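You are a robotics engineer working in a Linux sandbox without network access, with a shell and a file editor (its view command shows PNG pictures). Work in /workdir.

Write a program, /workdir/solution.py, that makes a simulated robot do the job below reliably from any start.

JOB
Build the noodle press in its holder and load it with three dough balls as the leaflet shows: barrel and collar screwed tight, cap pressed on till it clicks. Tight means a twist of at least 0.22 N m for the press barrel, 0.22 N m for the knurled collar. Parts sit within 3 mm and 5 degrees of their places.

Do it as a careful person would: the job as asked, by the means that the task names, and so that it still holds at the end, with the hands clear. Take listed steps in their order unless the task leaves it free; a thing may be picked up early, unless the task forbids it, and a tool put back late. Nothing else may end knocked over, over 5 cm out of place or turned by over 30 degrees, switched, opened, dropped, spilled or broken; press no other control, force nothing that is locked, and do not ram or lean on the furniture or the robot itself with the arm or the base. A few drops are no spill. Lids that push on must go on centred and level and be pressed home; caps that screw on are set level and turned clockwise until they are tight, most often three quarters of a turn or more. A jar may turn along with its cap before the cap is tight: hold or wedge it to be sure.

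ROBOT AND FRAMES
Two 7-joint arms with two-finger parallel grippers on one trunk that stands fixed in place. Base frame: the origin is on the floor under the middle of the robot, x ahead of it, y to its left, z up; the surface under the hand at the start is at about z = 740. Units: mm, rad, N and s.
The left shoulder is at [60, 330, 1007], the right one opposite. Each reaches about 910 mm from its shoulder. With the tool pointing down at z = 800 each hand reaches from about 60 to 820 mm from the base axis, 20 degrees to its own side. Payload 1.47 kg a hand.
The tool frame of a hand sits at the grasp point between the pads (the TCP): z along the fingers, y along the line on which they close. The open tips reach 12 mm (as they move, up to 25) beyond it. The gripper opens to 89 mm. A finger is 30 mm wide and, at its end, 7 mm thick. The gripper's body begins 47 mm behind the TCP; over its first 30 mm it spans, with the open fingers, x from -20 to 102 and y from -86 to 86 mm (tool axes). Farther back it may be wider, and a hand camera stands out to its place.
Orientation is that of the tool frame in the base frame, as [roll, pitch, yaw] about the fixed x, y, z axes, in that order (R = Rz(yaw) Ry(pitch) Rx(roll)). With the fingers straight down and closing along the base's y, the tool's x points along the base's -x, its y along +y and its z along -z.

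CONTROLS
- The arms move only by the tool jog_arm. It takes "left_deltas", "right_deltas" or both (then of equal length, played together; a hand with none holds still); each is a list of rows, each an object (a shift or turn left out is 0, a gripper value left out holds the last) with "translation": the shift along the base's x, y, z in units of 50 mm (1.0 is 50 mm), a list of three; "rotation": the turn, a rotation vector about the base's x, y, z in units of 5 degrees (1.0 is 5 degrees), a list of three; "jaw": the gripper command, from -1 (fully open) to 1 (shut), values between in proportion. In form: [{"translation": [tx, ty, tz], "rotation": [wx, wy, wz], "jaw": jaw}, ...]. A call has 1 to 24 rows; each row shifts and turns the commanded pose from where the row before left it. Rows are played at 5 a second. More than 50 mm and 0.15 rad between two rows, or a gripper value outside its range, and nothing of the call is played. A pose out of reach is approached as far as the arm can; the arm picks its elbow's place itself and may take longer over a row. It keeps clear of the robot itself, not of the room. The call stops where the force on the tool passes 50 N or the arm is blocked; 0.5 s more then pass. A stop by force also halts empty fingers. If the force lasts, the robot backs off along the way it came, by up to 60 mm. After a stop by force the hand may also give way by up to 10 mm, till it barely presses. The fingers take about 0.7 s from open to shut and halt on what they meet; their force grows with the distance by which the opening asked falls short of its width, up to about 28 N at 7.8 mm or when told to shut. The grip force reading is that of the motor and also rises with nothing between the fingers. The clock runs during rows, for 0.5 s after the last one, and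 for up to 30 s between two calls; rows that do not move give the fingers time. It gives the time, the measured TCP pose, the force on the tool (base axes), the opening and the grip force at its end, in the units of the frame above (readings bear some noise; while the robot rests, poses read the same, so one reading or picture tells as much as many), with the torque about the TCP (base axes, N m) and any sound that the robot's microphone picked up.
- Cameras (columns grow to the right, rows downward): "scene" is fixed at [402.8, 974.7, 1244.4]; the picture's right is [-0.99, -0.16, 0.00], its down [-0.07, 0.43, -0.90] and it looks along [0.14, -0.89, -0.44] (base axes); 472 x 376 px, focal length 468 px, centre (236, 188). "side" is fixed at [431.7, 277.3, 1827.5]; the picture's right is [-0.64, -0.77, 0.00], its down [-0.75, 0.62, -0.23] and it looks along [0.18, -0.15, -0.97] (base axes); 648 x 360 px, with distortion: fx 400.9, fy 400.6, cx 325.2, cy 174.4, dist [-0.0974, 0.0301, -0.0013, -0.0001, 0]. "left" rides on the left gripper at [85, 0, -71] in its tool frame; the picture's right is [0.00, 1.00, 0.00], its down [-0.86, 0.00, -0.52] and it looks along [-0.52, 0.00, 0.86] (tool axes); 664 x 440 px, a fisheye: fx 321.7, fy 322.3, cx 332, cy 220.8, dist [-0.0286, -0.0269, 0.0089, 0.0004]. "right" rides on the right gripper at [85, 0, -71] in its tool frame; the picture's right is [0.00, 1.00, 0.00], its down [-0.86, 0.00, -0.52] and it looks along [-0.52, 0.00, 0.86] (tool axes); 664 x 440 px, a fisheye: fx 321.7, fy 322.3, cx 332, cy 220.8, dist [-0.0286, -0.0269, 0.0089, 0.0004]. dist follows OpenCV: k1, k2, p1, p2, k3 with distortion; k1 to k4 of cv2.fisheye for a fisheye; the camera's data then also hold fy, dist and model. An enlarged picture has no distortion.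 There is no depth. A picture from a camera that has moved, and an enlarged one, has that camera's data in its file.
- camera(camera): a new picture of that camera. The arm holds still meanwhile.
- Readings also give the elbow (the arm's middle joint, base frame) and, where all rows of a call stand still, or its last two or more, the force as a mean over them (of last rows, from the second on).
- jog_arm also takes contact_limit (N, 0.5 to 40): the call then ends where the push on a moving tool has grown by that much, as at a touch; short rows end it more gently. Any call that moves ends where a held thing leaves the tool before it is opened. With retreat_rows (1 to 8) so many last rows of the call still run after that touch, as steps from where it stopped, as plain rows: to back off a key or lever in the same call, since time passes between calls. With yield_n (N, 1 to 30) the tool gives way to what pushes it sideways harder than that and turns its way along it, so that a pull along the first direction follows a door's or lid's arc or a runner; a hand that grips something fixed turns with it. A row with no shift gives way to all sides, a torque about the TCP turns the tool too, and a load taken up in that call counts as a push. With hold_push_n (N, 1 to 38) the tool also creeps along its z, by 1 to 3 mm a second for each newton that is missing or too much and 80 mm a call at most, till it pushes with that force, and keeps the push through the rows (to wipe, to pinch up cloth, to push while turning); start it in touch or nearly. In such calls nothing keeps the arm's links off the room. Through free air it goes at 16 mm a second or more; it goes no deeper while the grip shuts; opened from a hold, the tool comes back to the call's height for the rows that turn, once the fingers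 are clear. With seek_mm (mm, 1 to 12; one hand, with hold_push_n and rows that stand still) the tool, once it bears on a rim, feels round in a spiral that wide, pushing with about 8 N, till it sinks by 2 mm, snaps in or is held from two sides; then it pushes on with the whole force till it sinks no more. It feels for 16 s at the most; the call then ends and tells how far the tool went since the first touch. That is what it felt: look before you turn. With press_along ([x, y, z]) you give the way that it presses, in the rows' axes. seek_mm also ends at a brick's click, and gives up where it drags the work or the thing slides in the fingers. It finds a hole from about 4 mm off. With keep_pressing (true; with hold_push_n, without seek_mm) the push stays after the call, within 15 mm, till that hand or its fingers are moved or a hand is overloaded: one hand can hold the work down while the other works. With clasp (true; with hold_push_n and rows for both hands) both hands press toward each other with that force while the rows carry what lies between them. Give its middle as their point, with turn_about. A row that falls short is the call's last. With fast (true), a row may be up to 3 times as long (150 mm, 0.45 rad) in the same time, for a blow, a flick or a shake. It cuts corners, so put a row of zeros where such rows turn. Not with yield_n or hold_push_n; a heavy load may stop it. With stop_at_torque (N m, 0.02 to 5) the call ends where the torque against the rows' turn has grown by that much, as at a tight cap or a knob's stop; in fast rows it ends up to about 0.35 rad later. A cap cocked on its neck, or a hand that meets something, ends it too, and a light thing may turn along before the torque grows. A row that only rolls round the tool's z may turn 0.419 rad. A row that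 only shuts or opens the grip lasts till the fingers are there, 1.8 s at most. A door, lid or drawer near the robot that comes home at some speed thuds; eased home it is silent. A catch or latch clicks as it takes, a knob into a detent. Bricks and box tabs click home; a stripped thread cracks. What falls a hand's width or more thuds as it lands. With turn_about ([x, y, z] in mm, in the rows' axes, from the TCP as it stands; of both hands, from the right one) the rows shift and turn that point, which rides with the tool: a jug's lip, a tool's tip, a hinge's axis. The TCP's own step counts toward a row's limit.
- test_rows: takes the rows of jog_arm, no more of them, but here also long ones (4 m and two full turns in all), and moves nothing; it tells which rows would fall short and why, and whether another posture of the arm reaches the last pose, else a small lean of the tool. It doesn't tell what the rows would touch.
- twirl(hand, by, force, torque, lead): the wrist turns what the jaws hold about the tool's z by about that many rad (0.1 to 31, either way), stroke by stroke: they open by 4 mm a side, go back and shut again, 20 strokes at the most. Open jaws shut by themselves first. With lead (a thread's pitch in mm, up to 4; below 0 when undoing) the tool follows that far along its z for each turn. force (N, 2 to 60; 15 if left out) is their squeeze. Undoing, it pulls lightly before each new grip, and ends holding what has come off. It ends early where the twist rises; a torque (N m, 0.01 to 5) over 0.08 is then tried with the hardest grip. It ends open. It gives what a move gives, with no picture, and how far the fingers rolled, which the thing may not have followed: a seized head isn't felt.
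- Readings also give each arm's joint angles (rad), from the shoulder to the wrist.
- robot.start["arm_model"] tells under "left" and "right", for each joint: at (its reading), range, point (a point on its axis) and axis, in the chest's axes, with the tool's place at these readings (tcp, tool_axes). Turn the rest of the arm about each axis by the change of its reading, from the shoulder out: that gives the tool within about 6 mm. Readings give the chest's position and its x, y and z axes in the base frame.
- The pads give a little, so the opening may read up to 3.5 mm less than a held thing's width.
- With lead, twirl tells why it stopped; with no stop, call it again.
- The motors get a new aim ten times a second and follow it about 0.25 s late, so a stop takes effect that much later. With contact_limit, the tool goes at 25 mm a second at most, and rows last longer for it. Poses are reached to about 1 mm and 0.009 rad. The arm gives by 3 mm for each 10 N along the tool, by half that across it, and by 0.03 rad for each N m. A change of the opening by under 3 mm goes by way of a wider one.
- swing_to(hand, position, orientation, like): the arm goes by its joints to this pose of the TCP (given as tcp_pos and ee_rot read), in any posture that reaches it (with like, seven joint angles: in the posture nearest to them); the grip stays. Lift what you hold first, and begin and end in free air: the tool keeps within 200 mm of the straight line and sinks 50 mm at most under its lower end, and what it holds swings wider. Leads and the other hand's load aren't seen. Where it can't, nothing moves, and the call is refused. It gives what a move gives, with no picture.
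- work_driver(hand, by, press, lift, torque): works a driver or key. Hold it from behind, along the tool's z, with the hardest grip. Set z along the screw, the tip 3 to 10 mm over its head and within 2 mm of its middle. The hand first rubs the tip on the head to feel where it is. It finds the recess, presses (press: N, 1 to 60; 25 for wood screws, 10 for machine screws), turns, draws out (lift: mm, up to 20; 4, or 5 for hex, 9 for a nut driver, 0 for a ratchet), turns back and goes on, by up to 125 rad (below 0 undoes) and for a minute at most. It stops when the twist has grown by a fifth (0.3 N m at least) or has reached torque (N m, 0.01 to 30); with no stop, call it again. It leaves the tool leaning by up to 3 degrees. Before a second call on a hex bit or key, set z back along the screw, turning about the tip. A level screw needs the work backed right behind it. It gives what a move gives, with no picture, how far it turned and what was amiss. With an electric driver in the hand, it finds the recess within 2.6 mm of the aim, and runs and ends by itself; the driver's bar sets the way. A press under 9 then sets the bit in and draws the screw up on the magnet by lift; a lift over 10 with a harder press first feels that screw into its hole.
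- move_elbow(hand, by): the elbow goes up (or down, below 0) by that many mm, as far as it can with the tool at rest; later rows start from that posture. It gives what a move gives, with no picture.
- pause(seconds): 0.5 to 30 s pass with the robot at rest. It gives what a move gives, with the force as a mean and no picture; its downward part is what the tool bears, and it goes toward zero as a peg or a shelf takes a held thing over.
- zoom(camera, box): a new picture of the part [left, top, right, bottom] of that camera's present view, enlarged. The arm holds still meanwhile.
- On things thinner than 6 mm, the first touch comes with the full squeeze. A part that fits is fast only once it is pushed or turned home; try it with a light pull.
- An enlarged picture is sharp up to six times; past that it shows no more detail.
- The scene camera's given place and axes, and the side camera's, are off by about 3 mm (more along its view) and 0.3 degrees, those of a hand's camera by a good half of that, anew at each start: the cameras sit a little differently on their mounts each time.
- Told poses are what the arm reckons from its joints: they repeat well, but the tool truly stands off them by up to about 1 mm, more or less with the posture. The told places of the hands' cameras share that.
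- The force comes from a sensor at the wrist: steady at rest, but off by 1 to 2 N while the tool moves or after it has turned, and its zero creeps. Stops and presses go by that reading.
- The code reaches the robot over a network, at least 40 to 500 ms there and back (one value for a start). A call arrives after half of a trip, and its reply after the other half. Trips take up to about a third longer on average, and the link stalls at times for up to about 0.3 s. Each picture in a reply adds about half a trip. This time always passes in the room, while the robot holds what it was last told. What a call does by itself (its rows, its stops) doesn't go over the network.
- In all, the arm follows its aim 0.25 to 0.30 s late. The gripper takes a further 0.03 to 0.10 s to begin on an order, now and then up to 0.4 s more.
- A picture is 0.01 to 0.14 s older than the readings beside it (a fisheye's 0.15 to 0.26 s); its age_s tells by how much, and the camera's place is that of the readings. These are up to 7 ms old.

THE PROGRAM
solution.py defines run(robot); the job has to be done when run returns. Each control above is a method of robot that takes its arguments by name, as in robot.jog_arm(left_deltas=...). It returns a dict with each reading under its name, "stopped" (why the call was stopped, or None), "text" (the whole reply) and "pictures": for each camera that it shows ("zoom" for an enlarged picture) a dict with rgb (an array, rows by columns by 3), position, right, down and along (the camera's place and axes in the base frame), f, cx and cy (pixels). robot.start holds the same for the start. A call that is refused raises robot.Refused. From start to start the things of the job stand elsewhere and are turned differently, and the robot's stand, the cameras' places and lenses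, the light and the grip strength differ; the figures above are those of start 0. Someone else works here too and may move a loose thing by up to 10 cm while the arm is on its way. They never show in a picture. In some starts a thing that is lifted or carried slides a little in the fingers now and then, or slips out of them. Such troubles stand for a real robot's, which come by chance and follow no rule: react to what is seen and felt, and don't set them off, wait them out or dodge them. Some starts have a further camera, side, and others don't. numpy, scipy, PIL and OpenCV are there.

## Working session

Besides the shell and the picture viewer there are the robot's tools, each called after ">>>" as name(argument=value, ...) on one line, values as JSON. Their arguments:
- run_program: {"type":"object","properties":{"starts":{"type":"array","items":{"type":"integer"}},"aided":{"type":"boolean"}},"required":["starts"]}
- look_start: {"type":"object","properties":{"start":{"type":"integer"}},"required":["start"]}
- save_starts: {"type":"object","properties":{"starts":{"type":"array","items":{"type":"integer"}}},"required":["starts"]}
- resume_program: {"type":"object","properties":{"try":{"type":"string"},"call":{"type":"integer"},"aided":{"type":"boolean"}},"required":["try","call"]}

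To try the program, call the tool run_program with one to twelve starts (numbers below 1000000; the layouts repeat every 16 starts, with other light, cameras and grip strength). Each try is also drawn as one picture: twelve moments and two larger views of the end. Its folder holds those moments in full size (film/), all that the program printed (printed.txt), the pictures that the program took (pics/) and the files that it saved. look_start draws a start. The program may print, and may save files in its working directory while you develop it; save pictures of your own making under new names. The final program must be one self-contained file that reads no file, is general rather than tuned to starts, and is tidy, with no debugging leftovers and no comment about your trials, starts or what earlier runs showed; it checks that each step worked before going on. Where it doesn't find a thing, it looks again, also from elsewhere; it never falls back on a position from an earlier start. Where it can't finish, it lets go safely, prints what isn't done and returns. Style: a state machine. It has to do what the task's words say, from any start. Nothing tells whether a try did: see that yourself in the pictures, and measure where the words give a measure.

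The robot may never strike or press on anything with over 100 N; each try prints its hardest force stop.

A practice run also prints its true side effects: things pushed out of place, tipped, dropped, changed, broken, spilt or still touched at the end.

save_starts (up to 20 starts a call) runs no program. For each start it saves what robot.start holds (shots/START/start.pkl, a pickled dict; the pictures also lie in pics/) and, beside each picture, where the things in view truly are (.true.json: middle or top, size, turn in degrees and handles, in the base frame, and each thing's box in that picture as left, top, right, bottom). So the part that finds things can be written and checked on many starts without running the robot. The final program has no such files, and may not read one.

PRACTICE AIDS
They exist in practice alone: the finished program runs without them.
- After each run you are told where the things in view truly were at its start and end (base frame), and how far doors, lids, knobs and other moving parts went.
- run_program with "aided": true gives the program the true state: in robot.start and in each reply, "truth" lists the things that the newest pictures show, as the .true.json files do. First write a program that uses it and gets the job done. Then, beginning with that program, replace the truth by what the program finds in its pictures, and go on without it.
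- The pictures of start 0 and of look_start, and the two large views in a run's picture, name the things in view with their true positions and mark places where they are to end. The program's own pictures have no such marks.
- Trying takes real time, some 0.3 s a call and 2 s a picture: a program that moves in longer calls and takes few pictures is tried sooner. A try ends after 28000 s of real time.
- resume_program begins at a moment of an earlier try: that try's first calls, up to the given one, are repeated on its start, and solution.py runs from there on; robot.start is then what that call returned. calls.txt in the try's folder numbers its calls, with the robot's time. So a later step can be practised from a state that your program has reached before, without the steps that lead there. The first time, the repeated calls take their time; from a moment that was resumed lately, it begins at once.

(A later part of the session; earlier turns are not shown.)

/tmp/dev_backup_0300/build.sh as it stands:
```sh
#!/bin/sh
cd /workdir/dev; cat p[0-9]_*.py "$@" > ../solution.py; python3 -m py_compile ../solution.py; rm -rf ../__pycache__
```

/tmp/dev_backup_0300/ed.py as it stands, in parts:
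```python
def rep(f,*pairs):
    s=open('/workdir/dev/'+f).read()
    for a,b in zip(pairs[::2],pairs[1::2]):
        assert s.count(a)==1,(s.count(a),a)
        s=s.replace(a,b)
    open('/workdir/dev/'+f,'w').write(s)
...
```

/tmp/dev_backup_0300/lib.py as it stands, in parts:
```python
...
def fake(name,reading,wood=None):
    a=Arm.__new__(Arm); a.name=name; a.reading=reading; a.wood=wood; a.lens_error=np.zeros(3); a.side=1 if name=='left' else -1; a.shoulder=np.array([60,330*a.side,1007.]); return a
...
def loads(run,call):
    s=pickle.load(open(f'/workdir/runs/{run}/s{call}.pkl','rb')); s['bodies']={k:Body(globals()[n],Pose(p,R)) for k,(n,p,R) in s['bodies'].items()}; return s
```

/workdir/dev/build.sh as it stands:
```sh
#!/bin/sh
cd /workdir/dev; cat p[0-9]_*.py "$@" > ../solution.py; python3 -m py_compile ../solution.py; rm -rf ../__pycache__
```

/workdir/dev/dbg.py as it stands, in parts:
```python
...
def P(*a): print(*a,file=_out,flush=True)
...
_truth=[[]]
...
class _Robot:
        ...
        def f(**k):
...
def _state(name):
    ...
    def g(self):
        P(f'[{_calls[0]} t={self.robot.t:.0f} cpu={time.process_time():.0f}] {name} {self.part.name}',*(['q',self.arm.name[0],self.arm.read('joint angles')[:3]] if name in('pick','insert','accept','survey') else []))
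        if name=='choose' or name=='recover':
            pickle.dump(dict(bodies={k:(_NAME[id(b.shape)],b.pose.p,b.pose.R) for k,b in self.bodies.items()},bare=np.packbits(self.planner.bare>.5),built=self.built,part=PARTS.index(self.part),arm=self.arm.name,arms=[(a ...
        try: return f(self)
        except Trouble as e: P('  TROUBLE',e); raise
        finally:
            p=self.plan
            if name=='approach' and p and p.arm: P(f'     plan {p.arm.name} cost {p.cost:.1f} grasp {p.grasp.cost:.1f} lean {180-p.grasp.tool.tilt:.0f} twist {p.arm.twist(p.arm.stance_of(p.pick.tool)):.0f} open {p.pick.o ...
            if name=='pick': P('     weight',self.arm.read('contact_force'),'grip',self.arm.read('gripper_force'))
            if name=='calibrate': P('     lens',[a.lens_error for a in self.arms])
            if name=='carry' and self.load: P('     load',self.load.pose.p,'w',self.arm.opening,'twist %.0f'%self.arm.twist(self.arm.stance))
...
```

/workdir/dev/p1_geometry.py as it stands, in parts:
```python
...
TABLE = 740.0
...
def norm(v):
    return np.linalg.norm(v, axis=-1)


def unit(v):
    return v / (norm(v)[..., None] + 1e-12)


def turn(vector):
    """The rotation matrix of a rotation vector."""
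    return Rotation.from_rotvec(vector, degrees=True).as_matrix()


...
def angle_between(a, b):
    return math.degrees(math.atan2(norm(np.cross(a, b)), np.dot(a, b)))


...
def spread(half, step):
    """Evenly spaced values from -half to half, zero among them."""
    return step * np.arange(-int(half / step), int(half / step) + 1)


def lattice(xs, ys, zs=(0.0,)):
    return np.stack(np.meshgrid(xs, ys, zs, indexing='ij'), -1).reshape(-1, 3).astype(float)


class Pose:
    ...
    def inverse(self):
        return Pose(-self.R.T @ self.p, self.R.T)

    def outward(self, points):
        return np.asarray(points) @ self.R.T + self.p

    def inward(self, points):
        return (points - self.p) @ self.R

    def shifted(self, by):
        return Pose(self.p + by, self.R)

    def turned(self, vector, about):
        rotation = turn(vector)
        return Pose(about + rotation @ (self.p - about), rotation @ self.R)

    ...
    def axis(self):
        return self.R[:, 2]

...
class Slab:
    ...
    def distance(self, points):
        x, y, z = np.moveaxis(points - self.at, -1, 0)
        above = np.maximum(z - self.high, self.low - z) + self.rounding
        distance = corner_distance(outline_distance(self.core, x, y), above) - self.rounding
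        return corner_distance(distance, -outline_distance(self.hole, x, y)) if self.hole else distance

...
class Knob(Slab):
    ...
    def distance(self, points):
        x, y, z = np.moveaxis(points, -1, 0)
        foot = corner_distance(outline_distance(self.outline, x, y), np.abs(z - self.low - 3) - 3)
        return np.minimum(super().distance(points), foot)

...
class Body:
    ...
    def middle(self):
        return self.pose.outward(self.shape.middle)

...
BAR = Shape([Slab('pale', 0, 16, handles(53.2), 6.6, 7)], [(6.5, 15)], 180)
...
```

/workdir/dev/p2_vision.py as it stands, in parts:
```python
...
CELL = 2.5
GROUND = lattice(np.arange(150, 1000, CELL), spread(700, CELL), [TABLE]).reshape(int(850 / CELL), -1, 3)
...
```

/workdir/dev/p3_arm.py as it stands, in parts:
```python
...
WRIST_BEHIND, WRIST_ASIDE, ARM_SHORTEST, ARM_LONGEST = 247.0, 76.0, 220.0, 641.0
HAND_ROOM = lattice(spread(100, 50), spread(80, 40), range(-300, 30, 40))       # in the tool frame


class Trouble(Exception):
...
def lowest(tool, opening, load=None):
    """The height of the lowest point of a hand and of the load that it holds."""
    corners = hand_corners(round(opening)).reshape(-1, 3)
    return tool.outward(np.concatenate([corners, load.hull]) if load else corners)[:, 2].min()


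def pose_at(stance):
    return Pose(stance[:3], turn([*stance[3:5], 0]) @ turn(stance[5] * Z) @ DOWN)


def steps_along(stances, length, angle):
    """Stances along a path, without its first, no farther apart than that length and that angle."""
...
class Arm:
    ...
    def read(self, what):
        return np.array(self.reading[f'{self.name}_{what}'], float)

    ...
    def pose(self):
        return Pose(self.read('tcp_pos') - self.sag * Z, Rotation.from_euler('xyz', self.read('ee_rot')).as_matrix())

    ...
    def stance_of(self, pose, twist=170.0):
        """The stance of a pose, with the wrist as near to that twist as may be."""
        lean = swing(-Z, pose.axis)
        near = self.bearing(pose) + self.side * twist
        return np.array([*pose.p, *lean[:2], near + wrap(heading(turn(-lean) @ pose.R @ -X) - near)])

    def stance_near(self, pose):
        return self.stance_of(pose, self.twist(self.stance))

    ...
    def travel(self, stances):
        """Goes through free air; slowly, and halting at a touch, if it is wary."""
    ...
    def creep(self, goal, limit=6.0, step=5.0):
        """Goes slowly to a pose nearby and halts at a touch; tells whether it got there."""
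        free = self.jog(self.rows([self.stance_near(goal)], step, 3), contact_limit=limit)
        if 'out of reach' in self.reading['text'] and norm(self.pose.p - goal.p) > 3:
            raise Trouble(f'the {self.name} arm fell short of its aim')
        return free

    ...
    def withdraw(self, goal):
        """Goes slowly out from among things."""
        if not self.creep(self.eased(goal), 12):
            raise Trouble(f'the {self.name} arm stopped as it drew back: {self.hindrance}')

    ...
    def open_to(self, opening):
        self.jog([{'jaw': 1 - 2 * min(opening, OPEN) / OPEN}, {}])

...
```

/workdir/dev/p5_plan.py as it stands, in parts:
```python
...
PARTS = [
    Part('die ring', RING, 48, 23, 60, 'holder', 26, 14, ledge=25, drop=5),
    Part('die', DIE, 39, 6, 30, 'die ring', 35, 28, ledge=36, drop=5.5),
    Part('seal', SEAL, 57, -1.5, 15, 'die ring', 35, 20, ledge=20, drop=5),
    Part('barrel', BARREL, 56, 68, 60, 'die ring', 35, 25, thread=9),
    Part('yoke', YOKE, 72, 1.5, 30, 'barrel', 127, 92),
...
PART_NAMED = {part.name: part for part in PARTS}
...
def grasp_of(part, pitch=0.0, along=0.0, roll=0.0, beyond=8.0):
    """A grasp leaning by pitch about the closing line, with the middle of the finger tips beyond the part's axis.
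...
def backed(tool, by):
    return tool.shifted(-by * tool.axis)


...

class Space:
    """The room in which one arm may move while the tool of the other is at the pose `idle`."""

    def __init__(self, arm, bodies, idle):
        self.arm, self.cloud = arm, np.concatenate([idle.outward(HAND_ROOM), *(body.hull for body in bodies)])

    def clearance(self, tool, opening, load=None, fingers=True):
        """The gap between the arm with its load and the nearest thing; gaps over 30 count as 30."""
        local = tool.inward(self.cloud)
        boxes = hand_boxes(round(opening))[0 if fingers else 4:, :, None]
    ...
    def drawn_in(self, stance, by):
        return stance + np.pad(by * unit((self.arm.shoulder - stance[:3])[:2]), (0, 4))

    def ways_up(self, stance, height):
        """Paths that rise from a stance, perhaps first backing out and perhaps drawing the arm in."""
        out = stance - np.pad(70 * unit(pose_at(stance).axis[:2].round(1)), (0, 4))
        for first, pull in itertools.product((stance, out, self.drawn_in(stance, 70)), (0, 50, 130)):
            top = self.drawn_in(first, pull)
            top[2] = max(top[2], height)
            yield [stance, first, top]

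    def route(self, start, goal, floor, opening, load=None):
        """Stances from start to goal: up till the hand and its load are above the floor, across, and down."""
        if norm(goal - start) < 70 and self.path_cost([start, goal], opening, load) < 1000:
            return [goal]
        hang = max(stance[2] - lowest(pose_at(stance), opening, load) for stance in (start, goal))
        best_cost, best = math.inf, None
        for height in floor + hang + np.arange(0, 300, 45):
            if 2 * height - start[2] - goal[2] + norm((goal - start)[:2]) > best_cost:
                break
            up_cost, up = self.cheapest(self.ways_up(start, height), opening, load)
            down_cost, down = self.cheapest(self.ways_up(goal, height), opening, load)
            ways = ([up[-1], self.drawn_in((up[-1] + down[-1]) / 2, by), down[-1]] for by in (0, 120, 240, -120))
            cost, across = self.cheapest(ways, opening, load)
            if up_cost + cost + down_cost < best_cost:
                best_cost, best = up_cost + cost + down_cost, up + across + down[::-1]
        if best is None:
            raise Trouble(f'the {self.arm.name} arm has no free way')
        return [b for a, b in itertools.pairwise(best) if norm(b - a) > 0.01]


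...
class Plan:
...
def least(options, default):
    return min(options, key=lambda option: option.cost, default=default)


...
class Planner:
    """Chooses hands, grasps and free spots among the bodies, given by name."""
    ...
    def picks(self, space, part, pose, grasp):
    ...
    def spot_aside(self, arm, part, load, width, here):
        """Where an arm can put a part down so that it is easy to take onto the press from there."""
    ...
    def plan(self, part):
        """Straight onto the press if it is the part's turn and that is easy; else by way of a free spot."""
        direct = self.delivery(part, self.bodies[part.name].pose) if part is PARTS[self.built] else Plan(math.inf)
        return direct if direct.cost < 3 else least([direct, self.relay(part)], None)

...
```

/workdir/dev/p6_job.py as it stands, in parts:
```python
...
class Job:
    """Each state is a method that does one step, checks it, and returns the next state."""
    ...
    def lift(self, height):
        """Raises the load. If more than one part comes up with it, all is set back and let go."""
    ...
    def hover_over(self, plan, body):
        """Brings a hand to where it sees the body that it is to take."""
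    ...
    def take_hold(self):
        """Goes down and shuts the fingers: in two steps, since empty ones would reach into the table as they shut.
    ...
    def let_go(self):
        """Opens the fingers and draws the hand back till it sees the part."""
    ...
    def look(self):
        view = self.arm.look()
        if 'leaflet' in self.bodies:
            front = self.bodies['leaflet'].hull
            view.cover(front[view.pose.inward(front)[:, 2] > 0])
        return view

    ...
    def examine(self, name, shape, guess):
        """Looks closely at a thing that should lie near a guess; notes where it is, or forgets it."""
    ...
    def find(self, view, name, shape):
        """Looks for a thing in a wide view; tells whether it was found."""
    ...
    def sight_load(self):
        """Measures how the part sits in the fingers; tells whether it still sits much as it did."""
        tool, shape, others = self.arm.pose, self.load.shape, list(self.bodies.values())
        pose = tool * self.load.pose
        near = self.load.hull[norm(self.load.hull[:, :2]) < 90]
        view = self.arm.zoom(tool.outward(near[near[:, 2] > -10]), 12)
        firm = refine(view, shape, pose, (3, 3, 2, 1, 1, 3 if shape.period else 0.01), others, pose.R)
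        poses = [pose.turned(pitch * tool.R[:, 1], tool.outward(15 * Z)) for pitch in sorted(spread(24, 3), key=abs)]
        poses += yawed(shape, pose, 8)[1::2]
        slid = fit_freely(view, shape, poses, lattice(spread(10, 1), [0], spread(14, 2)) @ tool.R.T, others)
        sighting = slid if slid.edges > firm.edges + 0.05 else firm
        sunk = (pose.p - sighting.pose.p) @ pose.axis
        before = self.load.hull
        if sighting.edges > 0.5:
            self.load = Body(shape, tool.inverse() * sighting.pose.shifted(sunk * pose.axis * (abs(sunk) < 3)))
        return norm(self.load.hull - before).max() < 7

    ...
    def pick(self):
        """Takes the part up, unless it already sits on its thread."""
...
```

View /workdir/pics/m1.png

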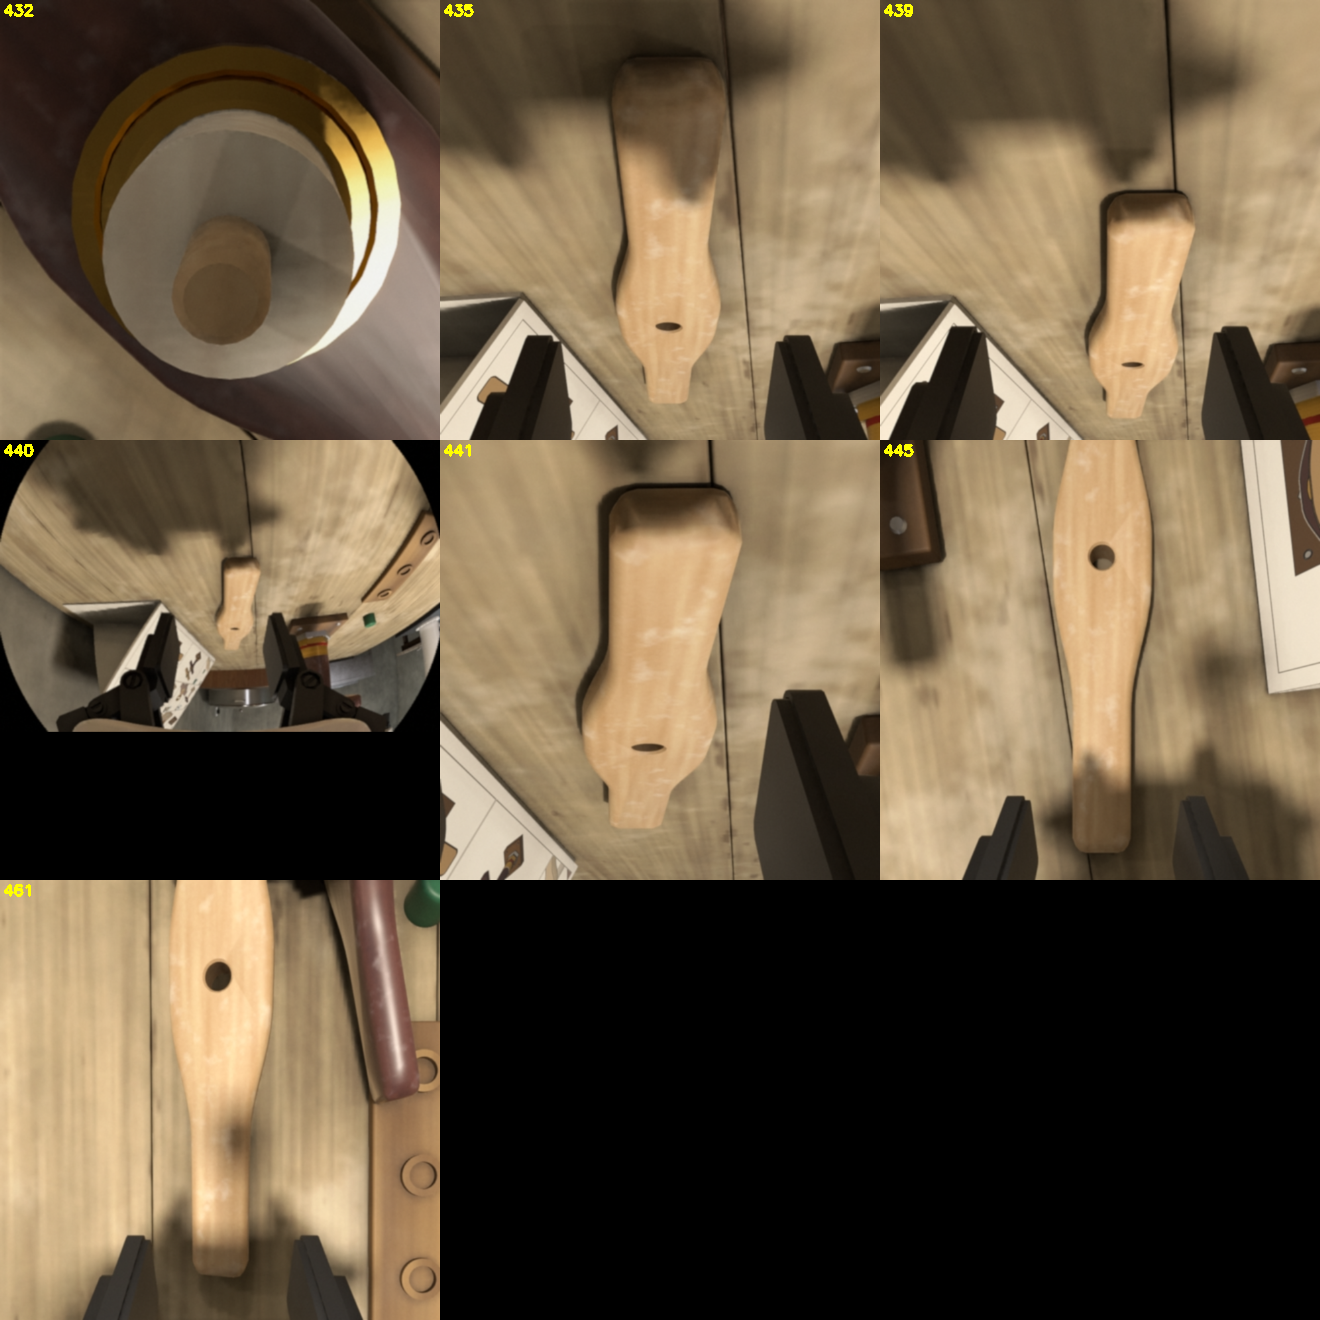

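```bash
cd /workdir/dev; cat > t70.py <<'E'
from lib import *
run='060_start70'; s=loads(run,441)
arms=[fake('left',None),fake('right',None)]
bare=np.unpackbits(s['bare'])[:GROUND.shape[0]*GROUND.shape[1]].reshape(GROUND.shape[:2]).astype(np.float32)
B=s['bodies']; print({k:b.middle for k,b in B.items()},s['arms'])
part=PART_NAMED['bar']; arm=arms[1]
s0=loads(run,432); p0=Planner(arms,s0['bodies'],bare,s['built'],[]).plan(part); print('first',p0.cost,p0.pick.tool.p)
pl=Planner(arms,B,bare,s['built'],[p0.pick.tool]); plan=pl.plan(part); print(plan.cost,arm.stance_of(plan.pick.tool))
load=Body(BAR,plan.pick.tool.inverse()*B.pop('bar').pose)
place=pl.spot_aside(arm,part,load,31,(plan.pick.tool*load.pose).p); print(place.cost,arm.stance_of(place.hover))
space=Space(arm,B.values(),pose_at(arms[0].parking))
a=arm.stance_of(plan.pick.tool.shifted(30*Z)); r=space.route(a,arm.stance_of(place.hover),TABLE+75,31,load)
print(np.array(r))
for st in steps_along([a,*r],30,8):
    t=pose_at(st); h=Body(BAR,t*load.pose)
    d={k:h.distance(b.hull,300).min() for k,b in B.items()}; k=min(d,key=d.get)
    print(st,round(space.clearance(t,31),1),k,round(d[k],1),'ends',h.pose.outward([[-156,0,0],[156,0,0]]).round().tolist())
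E
python3 t70.py
```

```text
{'holder': array([645.12, 119.86, 752.6 ]), 'leaflet': array([869.22, 154.82, 740.  ]), 'die ring': array([644.36, 119.84, 771.5 ]), 'die': array([644.99, 120.1 , 789.  ]), 'seal': array([644.61, 120.12, 776.5 ]), 'barrel': array([646.09, 119.13, 842.5 ]), 'cap': array([530.04,  81.77, 750.5 ]), 'yoke': array([645.15, 120.13, 880.  ]), 'collar': array([645.15, 120.13, 896.  ]), 'dough ball 1': array([644.61, 120.02, 809.85]), 'dough ball 2': array([646.27, 119.31, 835.85]), 'dough ball 3': array([644.72, 119.74, 861.85]), 'peg': array([646.1 , 119.13, 928.5 ]), 'bar': array([784.18,  29.28, 748.  ])} [(array([ 0.13, -0.28,  4.86], dtype=float32), array([ 0.72, -0.21, -0.21]), np.float64(-0.006250998116797746)), (array([ 0.15, -0.27,  5.06], dtype=float32), array([ 1.42, -1.44,  2.  ]), 0.0)]
first 9.747697517102676 [ 777.23 -130.34  770.31]
8.756926109414916 [769.62 -66.99 770.31  29.66  -4.48 -98.6 ]
0.1803852162168362 [449.7  -97.37 800.31  30.    -0.09 -90.17]
[[ 722.74  -84.37 1070.31   29.66   -4.48  -98.6 ]
 [ 586.22  -90.87 1070.31   29.83   -2.29  -94.39]
 [ 449.7   -97.37 1070.31   30.     -0.09  -90.17]
 [ 449.7   -97.37  800.31   30.     -0.09  -90.17]]
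[764.93 -68.73 827.31  29.66  -4.48 -98.6 ] 30.0 leaflet 71.0 ends [[756.0, -127.0, 797.0], [803.0, 182.0, 797.0]]
[760.25 -70.47 854.31  29.66  -4.48 -98.6 ] 30.0 leaflet 84.4 ends [[751.0, -128.0, 824.0], [798.0, 180.0, 824.0]]
[755.56 -72.21 881.31  29.66  -4.48 -98.6 ] 30.0 yoke 84.2 ends [[747.0, -130.0, 851.0], [793.0, 178.0, 851.0]]
[750.87 -73.95 908.31  29.66  -4.48 -98.6 ] 30.0 yoke 77.5 ends [[742.0, -132.0, 878.0], [789.0, 177.0, 878.0]]
[746.18 -75.68 935.31  29.66  -4.48 -98.6 ] 30.0 yoke 78.1 ends [[737.0, -134.0, 905.0], [784.0, 175.0, 905.0]]
[741.49 -77.42 962.31  29.66  -4.48 -98.6 ] 30.0 yoke 85.5 ends [[733.0, -135.0, 932.0], [779.0, 173.0, 932.0]]
[736.8  -79.16 989.31  29.66  -4.48 -98.6 ] 30.0 peg 86.9 ends [[728.0, -137.0, 959.0], [775.0, 171.0, 959.0]]
[ 732.12  -80.9  1016.31   29.66   -4.48  -98.6 ] 30.0 peg 90.8 ends [[723.0, -139.0, 986.0], [770.0, 170.0, 986.0]]
[ 727.43  -82.63 1043.31   29.66   -4.48  -98.6 ] 30.0 peg 97.0 ends [[719.0, -141.0, 1013.0], [765.0, 168.0, 1013.0]]
[ 722.74  -84.37 1070.31   29.66   -4.48  -98.6 ] 30.0 peg 106.4 ends [[714.0, -142.0, 1040.0], [761.0, 166.0, 1040.0]]
[ 695.44  -85.67 1070.31   29.7    -4.05  -97.75] 30.0 peg 83.9 ends [[688.0, -144.0, 1040.0], [730.0, 165.0, 1040.0]]
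[ 668.13  -86.97 1070.31   29.73   -3.61  -96.91] 30.0 peg 66.7 ends [[661.0, -145.0, 1040.0], [699.0, 165.0, 1040.0]]
[ 640.83  -88.27 1070.31   29.76   -3.17  -96.07] 30.0 peg 59.2 ends [[635.0, -147.0, 1040.0], [668.0, 164.0, 1040.0]]
[ 613.52  -89.57 1070.31   29.8    -2.73  -95.23] 30.0 peg 58.9 ends [[608.0, -148.0, 1040.0], [637.0, 163.0, 1040.0]]
[ 586.22  -90.87 1070.31   29.83   -2.29  -94.39] 30.0 peg 65.3 ends [[582.0, -149.0, 1040.0], [606.0, 162.0, 1040.0]]
[ 558.92  -92.17 1070.31   29.87   -1.85  -93.54] 30.0 peg 82.0 ends [[555.0, -151.0, 1040.0], [575.0, 161.0, 1040.0]]
[ 531.61  -93.47 1070.31   29.9    -1.41  -92.7 ] 30.0 peg 104.7 ends [[529.0, -152.0, 1040.0], [544.0, 160.0, 1040.0]]
[ 504.31  -94.77 1070.31   29.93   -0.97  -91.86] 30.0 peg 130.4 ends [[502.0, -153.0, 1040.0], [513.0, 158.0, 1040.0]]
[ 477.01  -96.07 1070.31   29.97   -0.53  -91.02] 30.0 peg 157.8 ends [[476.0, -155.0, 1040.0], [482.0, 157.0, 1040.0]]
[ 449.7   -97.37 1070.31   30.     -0.09  -90.17] 30.0 peg 186.2 ends [[450.0, -156.0, 1040.0], [450.0, 156.0, 1040.0]]
[ 449.7   -97.37 1043.31   30.     -0.09  -90.17] 30.0 peg 175.5 ends [[450.0, -156.0, 1013.0], [450.0, 156.0, 1013.0]]
[ 449.7   -97.37 1016.31   30.     -0.09  -90.17] 30.0 peg 167.1 ends [[450.0, -156.0, 986.0], [450.0, 156.0, 986.0]]
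[449.7  -97.37 989.31  30.    -0.09 -90.17] 30.0 collar 162.2 ends [[450.0, -156.0, 959.0], [450.0, 156.0, 959.0]]
[449.7  -97.37 962.31  30.    -0.09 -90.17] 30.0 yoke 152.7 ends [[450.0, -156.0, 932.0], [450.0, 156.0, 932.0]]
[449.7  -97.37 935.31  30.    -0.09 -90.17] 30.0 yoke 145.7 ends [[450.0, -156.0, 905.0], [450.0, 156.0, 905.0]]
[449.7  -97.37 908.31  30.    -0.09 -90.17] 30.0 cap 131.1 ends [[450.0, -156.0, 878.0], [450.0, 156.0, 878.0]]
[449.7  -97.37 881.31  30.    -0.09 -90.17] 30.0 cap 107.2 ends [[450.0, -156.0, 851.0], [450.0, 156.0, 851.0]]
[449.7  -97.37 854.31  30.    -0.09 -90.17] 30.0 cap 85.1 ends [[450.0, -156.0, 824.0], [450.0, 156.0, 824.0]]
[449.7  -97.37 827.31  30.    -0.09 -90.17] 30.0 cap 66.4 ends [[450.0, -156.0, 797.0], [450.0, 156.0, 797.0]]
[449.7  -97.37 800.31  30.    -0.09 -90.17] 30.0 cap 54.2 ends [[450.0, -156.0, 770.0], [450.0, 156.0, 770.0]]
```

```bash
cd /workdir; cat > solution.py <<'E'
import numpy as np
def run(robot):
    def show():
        r=robot.camera(camera='right')
        print([(t['name'][-6:],t['centre'],t['tilt']) for t in r['truth'] if 'bar' == t['name'][-3:] or 'peg' in t['name']])
    s=robot.start; print(s['right_tcp_pos'],s['right_moment'],s['right_joint angles'],s['right_opening']); show()
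    for k in range(3):
        s=robot.jog_arm(right_deltas=[{'translation':[-4.7/50,-1.74/50,27/50]}]*(3+(k==0)))
        print(s['right_tcp_pos'],s['right_ee_rot'],s['right_moment'],s['right_joint angles'],s['stopped'],[l for l in s['text'].split('\n') if 'reach' in l]); show()
E
```

```text
(no output)
```

>>> resume_program(try="060_start70", call=454, aided=true)

```text
start 70: the program ran to its end; ended at 1024 s after 7 calls; force stops 0; side effects: np bar is still touched; picture: runs/061_start70/film.png
truly, at the start (base frame, mm): six-sided die ring middle [536.0, 211.0, 757.0], turned 171.0 degrees; seven-hole die middle [454.0, 367.0, 747.0], turned 46.0 degrees; rubber seal middle [625.0, 366.0, 742.0], turned 89.0 degrees; dark handle yoke middle [787.0, 358.0, 749.0], turned -92.0 degrees; stiff dough ball middle [708.0, 277.0, 754.0], turned 23.0 degrees; stiff dough ball middle [680.0, -244.0, 754.0], turned 137.0 degrees; stiff dough ball middle [522.0, -6.0, 754.0], turned -61.0 degrees; plunger peg middle [685.0, -157.0, 792.0], turned 61.0 degrees; pale plunger bar middle [792.0, -32.0, 748.0], turned 80.0 degrees; press barrel middle [628.0, 282.0, 803.0], turned -75.0 degrees; knurled collar middle [436.0, -104.0, 747.0], turned 156.0 degrees; plunger cap middle [673.0, -50.0, 750.0], turned 7.0 degrees
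truly, at the end (base frame, mm): six-sided die ring middle [645.0, 120.0, 771.0], turned -149.0 degrees; seven-hole die middle [645.0, 120.0, 789.0], turned 91.0 degrees; rubber seal middle [644.0, 120.0, 776.0], turned 58.0 degrees; dark handle yoke middle [645.0, 119.0, 880.0], turned -90.0 degrees; stiff dough ball middle [641.0, 118.0, 810.0], turned 50.0 degrees; stiff dough ball middle [649.0, 123.0, 836.0], turned 159.0 degrees; stiff dough ball middle [643.0, 116.0, 863.0], turned -49.0 degrees; plunger peg middle [646.0, 121.0, 929.0], turned 45.0 degrees; pale plunger bar middle [733.0, -3.0, 1010.0], turned 81.0 degrees; press barrel middle [645.0, 120.0, 842.0], turned -99.0 degrees; knurled collar middle [645.0, 120.0, 896.0], turned -177.0 degrees; plunger cap middle [529.0, 82.0, 750.0], turned -53.0 degrees; white noodle nest middle [795.0, -316.0, 749.0], turned -150.0 degrees; press leaflet middle [965.0, 153.0, 873.0], turned -92.0 degrees
[767.8, -69.4, 800.6] [-0.09, -0.03, -0.02] [0.45, 1.19, -0.532, 0.846, 1.093, 1.169, -1.609] 31.3
[('er peg', [646.0, 121.0, 929.0], 2), ('er bar', [782.0, 26.0, 768.0], 8)]
[749.0, -75.8, 908.5] [3.138, -0.523, 1.426] [-0.16, 0.03, -0.01] [0.517, 0.972, -0.621, 0.97, 1.058, 1.288, -1.567] None []
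[('er peg', [646.0, 121.0, 929.0], 2), ('er bar', [762.0, 8.0, 849.0], 30)]
[735.4, -81.2, 987.6] [3.14, -0.522, 1.424] [-0.1, 0.0, 0.0] [0.504, 0.862, -0.627, 0.932, 0.988, 1.4, -1.487] None []
[('er peg', [646.0, 121.0, 929.0], 2), ('er bar', [748.0, 2.0, 930.0], 30)]
[721.0, -86.3, 1070.3] [3.138, -0.523, 1.426] [-0.04, 0.01, -0.01] [0.438, 0.817, -0.607, 0.756, 0.944, 1.555, -1.372] None []
[('er peg', [646.0, 121.0, 929.0], 2), ('er bar', [733.0, -3.0, 1011.0], 30)]
```

```bash
cd /workdir/dev
cat > x13.py <<'E'

def _choose(self):
    if not hasattr(self,'moved'):
        self.moved=True; self.part=PART_NAMED['bar']; return self.approach
    part=self.part
    for pitch,roll,deep in [(30,0,0),(-30,0,0),(15,0,0),(-15,0,0),(0,0,0),(0,6,0),(0,12,0),(0,18,0),(15,12,0),(-15,12,0),(30,6,0),(30,0,1.5),(-30,0,1.5)]:
        g=grasp_of(part,pitch,92,roll); pl=self.planner; body=self.bodies['bar']
        plans=[Plan(p.cost+(a is not self.arm),a,g,p,True) for a in self.arms for p in pl.picks(pl.space(a,'bar'),part,body.pose,g)]
        plan=least(plans,Plan(math.inf))
        if plan.cost==math.inf: P('XX',pitch,roll,'no'); continue
        try:
            self.hover_over(plan,body); self.examine('bar',BAR,body.pose); b=self.bodies['bar']
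            plan.pick.tool=(b.pose*body.pose.inverse()*plan.pick.tool).shifted(-deep*Z)
            self.take_hold(); arm=self.arm; low=arm.pose; self.lift(30)
            def tilt():
                arm.look(); return [t['tilt'] for t in _truth[0] if t['name'].endswith('bar')]
            t1=tilt(); m=arm.read('moment')
            arm.travel([arm.stance_near(arm.pose.shifted(70*Z))]); t2=tilt()
            P('XX',pitch,roll,deep,'toward middle' if (b.middle-low.p)[:2]@low.axis[:2]>5 else '',t1,t2,arm.opening,arm.read('gripper_force'),m*100,'lowest %.1f'%(lowest(low,31)-TABLE))
            arm.creep(low.shifted(1*Z),8); self.let_go(); self.examine('bar',BAR,b.pose); self.bodies.setdefault('bar',b)
        except Trouble as e:
            P('XX',pitch,roll,e); self.load=None; self.arm.open_to(60); self.arm.withdraw(backed(self.arm.pose,80)); self.bodies.pop('bar',None); self.find(self.look(),'bar',BAR)
    return None
Job.choose=_choose
E
./build.sh dbg.py x13.py
```

```text
(no output)
```

>>> run_program(starts=[70,71,73], aided=true)

```text
start 70: the program ran to its end; ended at 396 s after 241 calls; force stops 0; side effects: none; picture: runs/062_start70/film.png
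truly, at the start (base frame, mm): six-sided die ring middle [536.0, 211.0, 757.0], turned 171.0 degrees; seven-hole die middle [454.0, 367.0, 747.0], turned 46.0 degrees; rubber seal middle [625.0, 366.0, 742.0], turned 89.0 degrees; dark handle yoke middle [787.0, 358.0, 749.0], turned -92.0 degrees; stiff dough ball middle [708.0, 277.0, 754.0], turned 23.0 degrees; stiff dough ball middle [680.0, -244.0, 754.0], turned 137.0 degrees; stiff dough ball middle [522.0, -6.0, 754.0], turned -61.0 degrees; plunger peg middle [685.0, -157.0, 792.0], turned 61.0 degrees; pale plunger bar middle [792.0, -32.0, 748.0], turned 80.0 degrees; press barrel middle [628.0, 282.0, 803.0], turned -75.0 degrees; knurled collar middle [436.0, -104.0, 747.0], turned 156.0 degrees; plunger cap middle [673.0, -50.0, 750.0], turned 7.0 degrees
truly, at the end (base frame, mm): six-sided die ring middle [329.0, 267.0, 757.0], turned 117.0 degrees; seven-hole die middle [454.0, 367.0, 747.0], turned 46.0 degrees; rubber seal middle [625.0, 366.0, 742.0], turned 89.0 degrees; dark handle yoke middle [787.0, 358.0, 749.0], turned -92.0 degrees; stiff dough ball middle [708.0, 277.0, 754.0], turned 23.0 degrees; stiff dough ball middle [680.0, -244.0, 754.0], turned 137.0 degrees; stiff dough ball middle [522.0, -6.0, 754.0], turned -61.0 degrees; plunger peg middle [685.0, -157.0, 792.0], turned 61.0 degrees; pale plunger bar middle [378.0, 125.0, 748.0], turned -96.0 degrees; press barrel middle [628.0, 282.0, 803.0], turned -75.0 degrees; knurled collar middle [436.0, -104.0, 747.0], turned 156.0 degrees; plunger cap middle [673.0, -50.0, 750.0], turned 7.0 degrees
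Traceback (most recent call last):
  File "solution.py", line 2062, in run
    try: j.run()
         ~~~~~^^
  File "solution.py", line 1384, in run
    state = state()
  File "solution.py", line 2070, in _choose
    g=grasp_of(part,pitch,92,roll); pl=self.planner; body=self.bodies['bar']
                                                          ~~~~~~~~~~~^^^^^^^
KeyError: 'bar'

start 71: the program ran to its end; ended at 441 s after 236 calls; force stops 0; side effects: none; picture: runs/062_start71/film.png
truly, at the start (base frame, mm): six-sided die ring middle [360.0, 261.0, 757.0], turned -122.0 degrees; seven-hole die middle [538.0, 302.0, 747.0], turned -98.0 degrees; rubber seal middle [588.0, 402.0, 749.0], turned 90.0 degrees; dark handle yoke middle [723.0, 233.0, 749.0], turned 88.0 degrees; stiff dough ball middle [441.0, -72.0, 754.0], turned 90.0 degrees; stiff dough ball middle [384.0, -212.0, 754.0], turned -37.0 degrees; stiff dough ball middle [526.0, 148.0, 754.0], turned -40.0 degrees; plunger peg middle [592.0, -210.0, 792.0], turned 120.0 degrees; pale plunger bar middle [688.0, -104.0, 748.0], turned -93.0 degrees; press barrel middle [626.0, 286.0, 803.0], turned -118.0 degrees; knurled collar middle [595.0, -60.0, 747.0], turned -111.0 degrees; plunger cap middle [464.0, 195.0, 750.0], turned -164.0 degrees
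truly, at the end (base frame, mm): six-sided die ring middle [360.0, 261.0, 757.0], turned -122.0 degrees; seven-hole die middle [538.0, 302.0, 747.0], turned -98.0 degrees; rubber seal middle [588.0, 402.0, 749.0], turned 90.0 degrees; dark handle yoke middle [723.0, 233.0, 749.0], turned 88.0 degrees; stiff dough ball middle [441.0, -72.0, 754.0], turned 90.0 degrees; stiff dough ball middle [384.0, -212.0, 754.0], turned -37.0 degrees; stiff dough ball middle [526.0, 148.0, 754.0], turned -40.0 degrees; plunger peg middle [592.0, -210.0, 792.0], turned 120.0 degrees; pale plunger bar middle [687.0, -104.0, 748.0], turned -92.0 degrees; press barrel middle [626.0, 286.0, 803.0], turned -118.0 degrees; knurled collar middle [595.0, -60.0, 747.0], turned -111.0 degrees; plunger cap middle [464.0, 195.0, 750.0], turned -164.0 degrees; white noodle nest middle [745.0, -316.0, 749.0], turned -150.0 degrees; white noodle nest middle [745.0, -404.0, 749.0], turned 170.0 degrees; purple lined steaming tray middle [580.0, -395.0, 765.0], turned -96.0 degrees; press leaflet middle [911.0, 167.0, 873.0], turned -90.0 degrees
bar: no hand can get at it

start 73: the program ran to its end; ended at 277 s after 160 calls; force stops 0; side effects: none; picture: runs/062_start73/film.png
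truly, at the start (base frame, mm): six-sided die ring middle [558.0, 246.0, 757.0], turned -140.0 degrees; seven-hole die middle [617.0, 507.0, 747.0], turned -76.0 degrees; rubber seal middle [699.0, 431.0, 748.0], turned 75.0 degrees; dark handle yoke middle [837.0, 358.0, 749.0], turned -85.0 degrees; stiff dough ball middle [664.0, -10.0, 754.0], turned 119.0 degrees; stiff dough ball middle [583.0, 74.0, 754.0], turned 136.0 degrees; stiff dough ball middle [520.0, -121.0, 754.0], turned -27.0 degrees; plunger peg middle [563.0, -57.0, 792.0], turned -132.0 degrees; pale plunger bar middle [821.0, -82.0, 748.0], turned 79.0 degrees; press barrel middle [688.0, 307.0, 803.0], turned 75.0 degrees; knurled collar middle [489.0, 36.0, 747.0], turned -162.0 degrees; plunger cap middle [453.0, -195.0, 750.0], turned -141.0 degrees
truly, at the end (base frame, mm): six-sided die ring middle [558.0, 246.0, 757.0], turned -140.0 degrees; seven-hole die middle [617.0, 507.0, 747.0], turned -76.0 degrees; rubber seal middle [699.0, 431.0, 748.0], turned 75.0 degrees; dark handle yoke middle [837.0, 358.0, 749.0], turned -85.0 degrees; stiff dough ball middle [664.0, -10.0, 754.0], turned 119.0 degrees; stiff dough ball middle [583.0, 74.0, 754.0], turned 136.0 degrees; stiff dough ball middle [520.0, -121.0, 754.0], turned -27.0 degrees; plunger peg middle [563.0, -57.0, 792.0], turned -132.0 degrees; pale plunger bar middle [380.0, -40.0, 748.0], turned 75.0 degrees; press barrel middle [688.0, 307.0, 803.0], turned 75.0 degrees; knurled collar middle [489.0, 36.0, 747.0], turned -162.0 degrees; plunger cap middle [453.0, -195.0, 750.0], turned -141.0 degrees
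Traceback (most recent call last):
  File "solution.py", line 2062, in run
    try: j.run()
         ~~~~~^^
  File "solution.py", line 1384, in run
    state = state()
  File "solution.py", line 2075, in _choose
    self.hover_over(plan,body); self.examine('bar',BAR,body.pose); b=self.bodies['bar']
                                                                     ~~~~~~~~~~~^^^^^^^
KeyError: 'bar'
```

```bash
cd /workdir/runs; for r in 062_*; do echo $r; grep -E 'XX|Error' $r/out.txt | cut -c1-150; done; echo; for r in 04[5-9]_* 05[0-6]_* 060_*; do [ -f $r/out.txt ] && awk -v r=$r '/approach (bar|yoke)/{n=$NF} /plan .*open (47|39) /{ if(n) l=r" "n" "$2" cost "$4" g "$6" lean "$8} /\] pick (bar|yoke)/{if(l)print l; l=""} /approach [^by]|approach barrel/{n=""}' $r/out.txt; done
```

```text
062_start70
XX 30 0 0 toward middle [7] [23] 31.6 27.6 [ 6.0 -2.0  1.0] lowest 1.5
XX -30 0 0  [0] [5] 30.7 27.2 [9.0 2.0 1.0] lowest 1.3
XX 15 0 0 toward middle [8] [26] 31.6 27.9 [-3.0 -1.0 -2.0] lowest 1.9
XX -15 0 0  [0] [0] 30.4 27.7 [-8.0 -2.0  0.0] lowest 1.9
XX 0 0 0  [0] [1] 31.3 27.8 [-7.0 -4.0  0.0] lowest 0.7
XX 0 6 0  [7] [9] 31.3 25.9 [-11.0   5.0   0.0] lowest 1.6
XX 0 12 0  [8] [9] 31.6 26.3 [-18.0  -4.0  -2.0] lowest 1.0
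XX 0 18 it is not properly between the fingers, which are 24 mm apart
KeyError: 'bar'
062_start71
XX 30 0 0 toward middle [7] [23] 31.2 24.9 [ 6.0  2.0 -2.0] lowest 1.5
XX -30 0 0  [0] [0] 30.8 27.5 [7.0 2.0 1.0] lowest 1.2
XX 15 0 0 toward middle [8] [27] 32.0 24.5 [7.0 0.0 0.0] lowest 1.3
XX -15 0 0  [0] [0] 30.4 27.9 [16.0 -1.0  0.0] lowest 0.9
XX 0 0 0  [0] [0] 31.2 27.7 [12.0 -4.0  0.0] lowest 1.4
XX 0 6 no
XX 0 12 no
XX 0 18 no
XX 15 12 no
XX -15 12 no
XX 30 6 0 toward middle [0] [0] 31.2 27.3 [ 6.0  2.0 -1.0] lowest 1.5
XX 30 0 1.5 toward middle [7] [26] 31.6 27.3 [ 2.0 -1.0  0.0] lowest 0.4
XX -30 0 1.5  [0] [0] 30.8 27.4 [ 9.0 -4.0 -2.0] lowest 0.5
062_start73
XX 30 0 0 toward middle [8] [26] 31.2 27.6 [-8.0  0.0 -1.0] lowest 1.4
XX -30 0 0  [0] [0] 30.8 27.4 [-11.0   1.0  -2.0] lowest 1.5
XX 15 0 0 toward middle [8] [27] 31.7 22.0 [-1.0  3.0  1.0] lowest 1.0
XX -15 0 0  [0] [0] 30.8 27.3 [11.0  2.0  0.0] lowest 1.8
KeyError: 'bar'

051_start62 yoke left cost 13.2 g 3.0 lean 6
051_start62 yoke left cost 4.8 g 1.5 lean 0
051_start62 bar right cost 12.7 g 6.6 lean 23
051_start62 bar right cost 12.1 g 4.5 lean 12
054_start64 yoke left cost 10.4 g 3.0 lean 6
054_start65 yoke left cost 10.6 g 1.5 lean 0
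056_start102 yoke left cost 12.3 g 3.0 lean 6
056_start102 bar right cost 11.9 g 3.1 lean 30
056_start104 yoke left cost 11.7 g 3.0 lean 6
056_start104 bar right cost 12.4 g 3.6 lean 16
060_start68 bar right cost 12.2 g 5.1 lean 19
060_start70 yoke left cost 12.5 g 3.0 lean 6
060_start70 bar right cost 11.3 g 3.1 lean 30
060_start70 bar right cost 8.8 g 3.1 lean 30
060_start72 yoke left cost 12.0 g 3.0 lean 6
060_start72 yoke left cost 4.5 g 1.5 lean 0
060_start72 bar right cost 13.3 g 4.6 lean 31
060_start73 yoke left cost 16.1 g 6.0 lean 18
060_start73 bar right cost 13.3 g 3.6 lean 16
```

```bash
cd /workdir/dev
python3 - <<'E'
from ed import *
rep('p5_plan.py',
'''class Space:
''','''class Burden:
    """All the room that a load may take up. A piece that is held by a handle may pivot in the fingers and droop."""

    def __init__(self, load):
        self.lever = load.middle - PADS
        self.by_handle = abs(self.lever[0]) > 50
        droops = np.linspace(0, min(48, angle_between(self.lever, Z) - 26), 6) if self.by_handle else [0]
        hinge = unit(np.cross(self.lever, Z))
        self.bodies = [Body(load.shape, load.pose.turned(droop * hinge, PADS)) for droop in droops]
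        self.hull = np.concatenate([body.hull for body in self.bodies])

    def distance(self, points, beyond):
        return np.min([body.distance(points, beyond) for body in self.bodies], axis=0)


class Space:
''',
'''    def ways_up(self, stance, height):
        """Paths that rise from a stance, perhaps first backing out and perhaps drawing the arm in."""
        out = stance - np.pad(70 * unit(pose_at(stance).axis[:2].round(1)), (0, 4))
        for first, pull in itertools.product((stance, out, self.drawn_in(stance, 70)), (0, 50, 130)):
''','''    def ways_up(self, stance, height, load):
        """Paths that rise from a stance, perhaps first backing out and perhaps drawing the arm in."""
        tool = pose_at(stance)
        firsts = [stance, stance - np.pad(70 * unit(tool.axis[:2].round(1)), (0, 4)), self.drawn_in(stance, 70)]
        if load and load.by_handle:
            firsts += [stance + by * np.pad(0.7 * Z - unit(tool.R @ load.lever), (0, 3)) for by in (140, 280)]
        for first, pull in itertools.product(firsts, (0, 50, 130)):
''',
'self.ways_up(start, height)','self.ways_up(start, height, load)',
'self.ways_up(goal, height)','self.ways_up(goal, height, load)',
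'''        if norm(goal - start) < 70 and''','''        load = load and Burden(load)
        if norm(goal - start) < 70 and''')
rep('p3_arm.py','''HAND_ROOM = lattice(spread(100, 50), spread(80, 40), range(-300, 30, 40))       # in the tool frame
''','''HAND_ROOM = lattice(spread(100, 50), spread(80, 40), range(-300, 30, 40))       # in the tool frame
PADS = 15 * Z                                                                   # where they hold a part
''')
rep('p6_job.py','tool.outward(15 * Z)','tool.outward(PADS)')
E
cat > t71.py <<'E'
from lib import *
import sys
from multiprocessing import Pool
arms=[fake('left',None),fake('right',None)]
def cases():
    seen=set()
    for d in sorted(glob.glob('/workdir/runs/0[4-6]*_start*'),reverse=True):
        run=d.split('/')[-1]; lay=int(run.split('start')[1])%16
        for c in sorted(int(f.split('/s')[-1][:-4]) for f in glob.glob(d+'/s[0-9]*.pkl')):
            s=pickle.load(open(f'{d}/s{c}.pkl','rb'))
            if s['built'] in(4,10) and PARTS[s['built']].name in s['bodies'] and (lay,s['built']) not in seen and len(s['bare'])*8>=GROUND[...,0].size:
                seen.add((lay,s['built'])); yield run,c,lay
def one(a):
    run,c,lay=a; rng=np.random.default_rng(c); out=[]
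    for k in range(int(sys.argv[1])):
        s=loads(run,c); B=s['bodies']; part=PARTS[s['built']]
        bare=np.unpackbits(s['bare'])[:GROUND[...,0].size].reshape(GROUND.shape[:2]).astype(np.float32)
        b=B.pop(part.name)
        while True:
            sh=turn(rng.uniform(0,360)*Z)@X*rng.uniform(50,100)*(k>0); n=Body(b.shape,b.pose.shifted(sh))
            if not k or min(n.distance(o.hull,30).min() for o in B.values())>10 and sh[0]<15: break
        for q in (b,n): cv2.fillConvexPoly(bare,cv2.convexHull(((q.hull-GROUND[0,0])[:,1::-1]/CELL).round().astype(np.int32)),1)
        B[part.name]=n; pl=Planner(arms,B,bare,s['built'],[]); plan=pl.plan(part)
        if plan.cost==math.inf: out.append('noplan'); continue
        if plan.grasp.width!=31: out.append('-'); continue
        arm=plan.arm; load=Body(part.shape,plan.pick.tool.inverse()*B.pop(part.name).pose)
        place=pl.spot_aside(arm,part,load,31,n.middle); t=time.process_time()
        try:
            r=pl.space(arm).route(arm.stance_of(plan.pick.tool.shifted(30*Z)),arm.stance_of(place.hover),TABLE+75,31,load)
            st=steps_along([arm.stance_of(plan.pick.tool.shifted(30*Z)),*r],15,8); bu=Burden(load); cl=np.concatenate([o.hull for o in B.values()])
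            out.append('z%d n%d gap%d %.0fs'%(max(x[2] for x in r),len(st),min(bu.distance(pose_at(x).inward(cl),30).min() for x in st),time.process_time()-t))
        except Trouble: out.append('NOWAY %s %s'%(n.middle[:2].round(),arm.stance_of(place.hover).round()))
    return lay,part.name,out
if __name__=='__main__':
    with Pool(2) as p:
        for r in p.imap(one,sorted(cases(),key=lambda a:a[2])): print(*r,flush=True)
E
sed -i 's/^for st in steps_along.*/for st in []:/' t70.py; python3 t70.py | tail -8; timeout 540 python3 t71.py 4
```

```text
first 9.747697517102676 [ 777.23 -130.34  770.31]
8.756926109414916 [769.62 -66.99 770.31  29.66  -4.48 -98.6 ]
0.1803852162168362 [449.7  -97.37 800.31  30.    -0.09 -90.17]
[[ 748.81 -204.68  912.74   29.66   -4.48  -98.6 ]
 [ 699.61 -213.63 1091.48   29.66   -4.48  -98.6 ]
 [ 574.66 -155.5  1091.48   29.83   -2.29  -94.39]
 [ 449.7   -97.37 1091.48   30.     -0.09  -90.17]
 [ 449.7   -97.37  800.31   30.     -0.09  -90.17]]
0 yoke ['z1020 n43 gap30 1s', 'z1020 n41 gap33 1s', '-', 'z1020 n45 gap30 1s']
0 bar ['-', '-', 'z1091 n77 gap27 6s', '-']
1 yoke ['z1019 n47 gap26 1s', '-', '-', '-']
1 bar ['-', '-', '-', '-']
2 yoke ['-', '-', '-', '-']
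2 bar ['-', '-', '-', '-']
3 yoke ['-', 'z1019 n40 gap35 1s', 'z1019 n42 gap41 1s', '-']
3 bar ['-', '-', '-', '-']
4 yoke ['-', '-', '-', 'z1020 n43 gap43 1s']
4 bar ['z1023 n53 gap29 1s', '-', 'z1108 n66 gap19 3s', '-']
5 yoke ['-', '-', 'z1019 n44 gap36 1s', '-']
5 bar ['-', '-', '-', '-']
6 yoke ['z1020 n43 gap30 1s', 'z1020 n41 gap30 1s', '-', 'z1019 n55 gap30 1s']
6 bar ['z1091 n56 gap30 5s', 'z1091 n65 gap30 5s', 'z1109 n66 gap30 4s', 'z1097 n61 gap30 4s']
7 yoke ['-', '-', '-', '-']
7 bar ['-', '-', '-', '-']
8 yoke ['z1020 n45 gap30 1s', '-', 'z1019 n41 gap30 1s', '-']
8 bar ['z1087 n53 gap28 5s', '-', 'z1064 n50 gap28 2s', 'z1052 n63 gap25 5s']
9 yoke ['z1014 n40 gap25 1s', 'z1020 n41 gap52 1s', 'z1020 n43 gap30 1s', 'z1018 n42 gap34 1s']
9 bar ['z1139 n66 gap26 5s', '-', 'z1052 n68 gap21 5s', '-']
10 yoke ['-', '-', '-', '-']
10 bar ['-', '-', '-', '-']
11 yoke ['-', '-', '-', '-']
11 bar ['-', '-', '-', '-']
12 yoke ['-', '-', '-', '-']
12 bar ['-', '-', '-', '-']
13 yoke ['-', '-', '-', '-']
13 bar ['-', '-', '-', '-']
14 yoke ['z1020 n45 gap30 1s', '-', '-', '-']
14 bar ['z1019 n57 gap16 4s', 'z1149 n81 gap11 7s', 'z1017 n52 gap30 1s', 'z1004 n54 gap25 1s']
15 yoke ['-', '-', '-', '-']
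15 bar ['z1109 n82 gap26 5s', '-', 'z1199 n88 gap23 8s', 'z1199 n86 gap21 7s']
```

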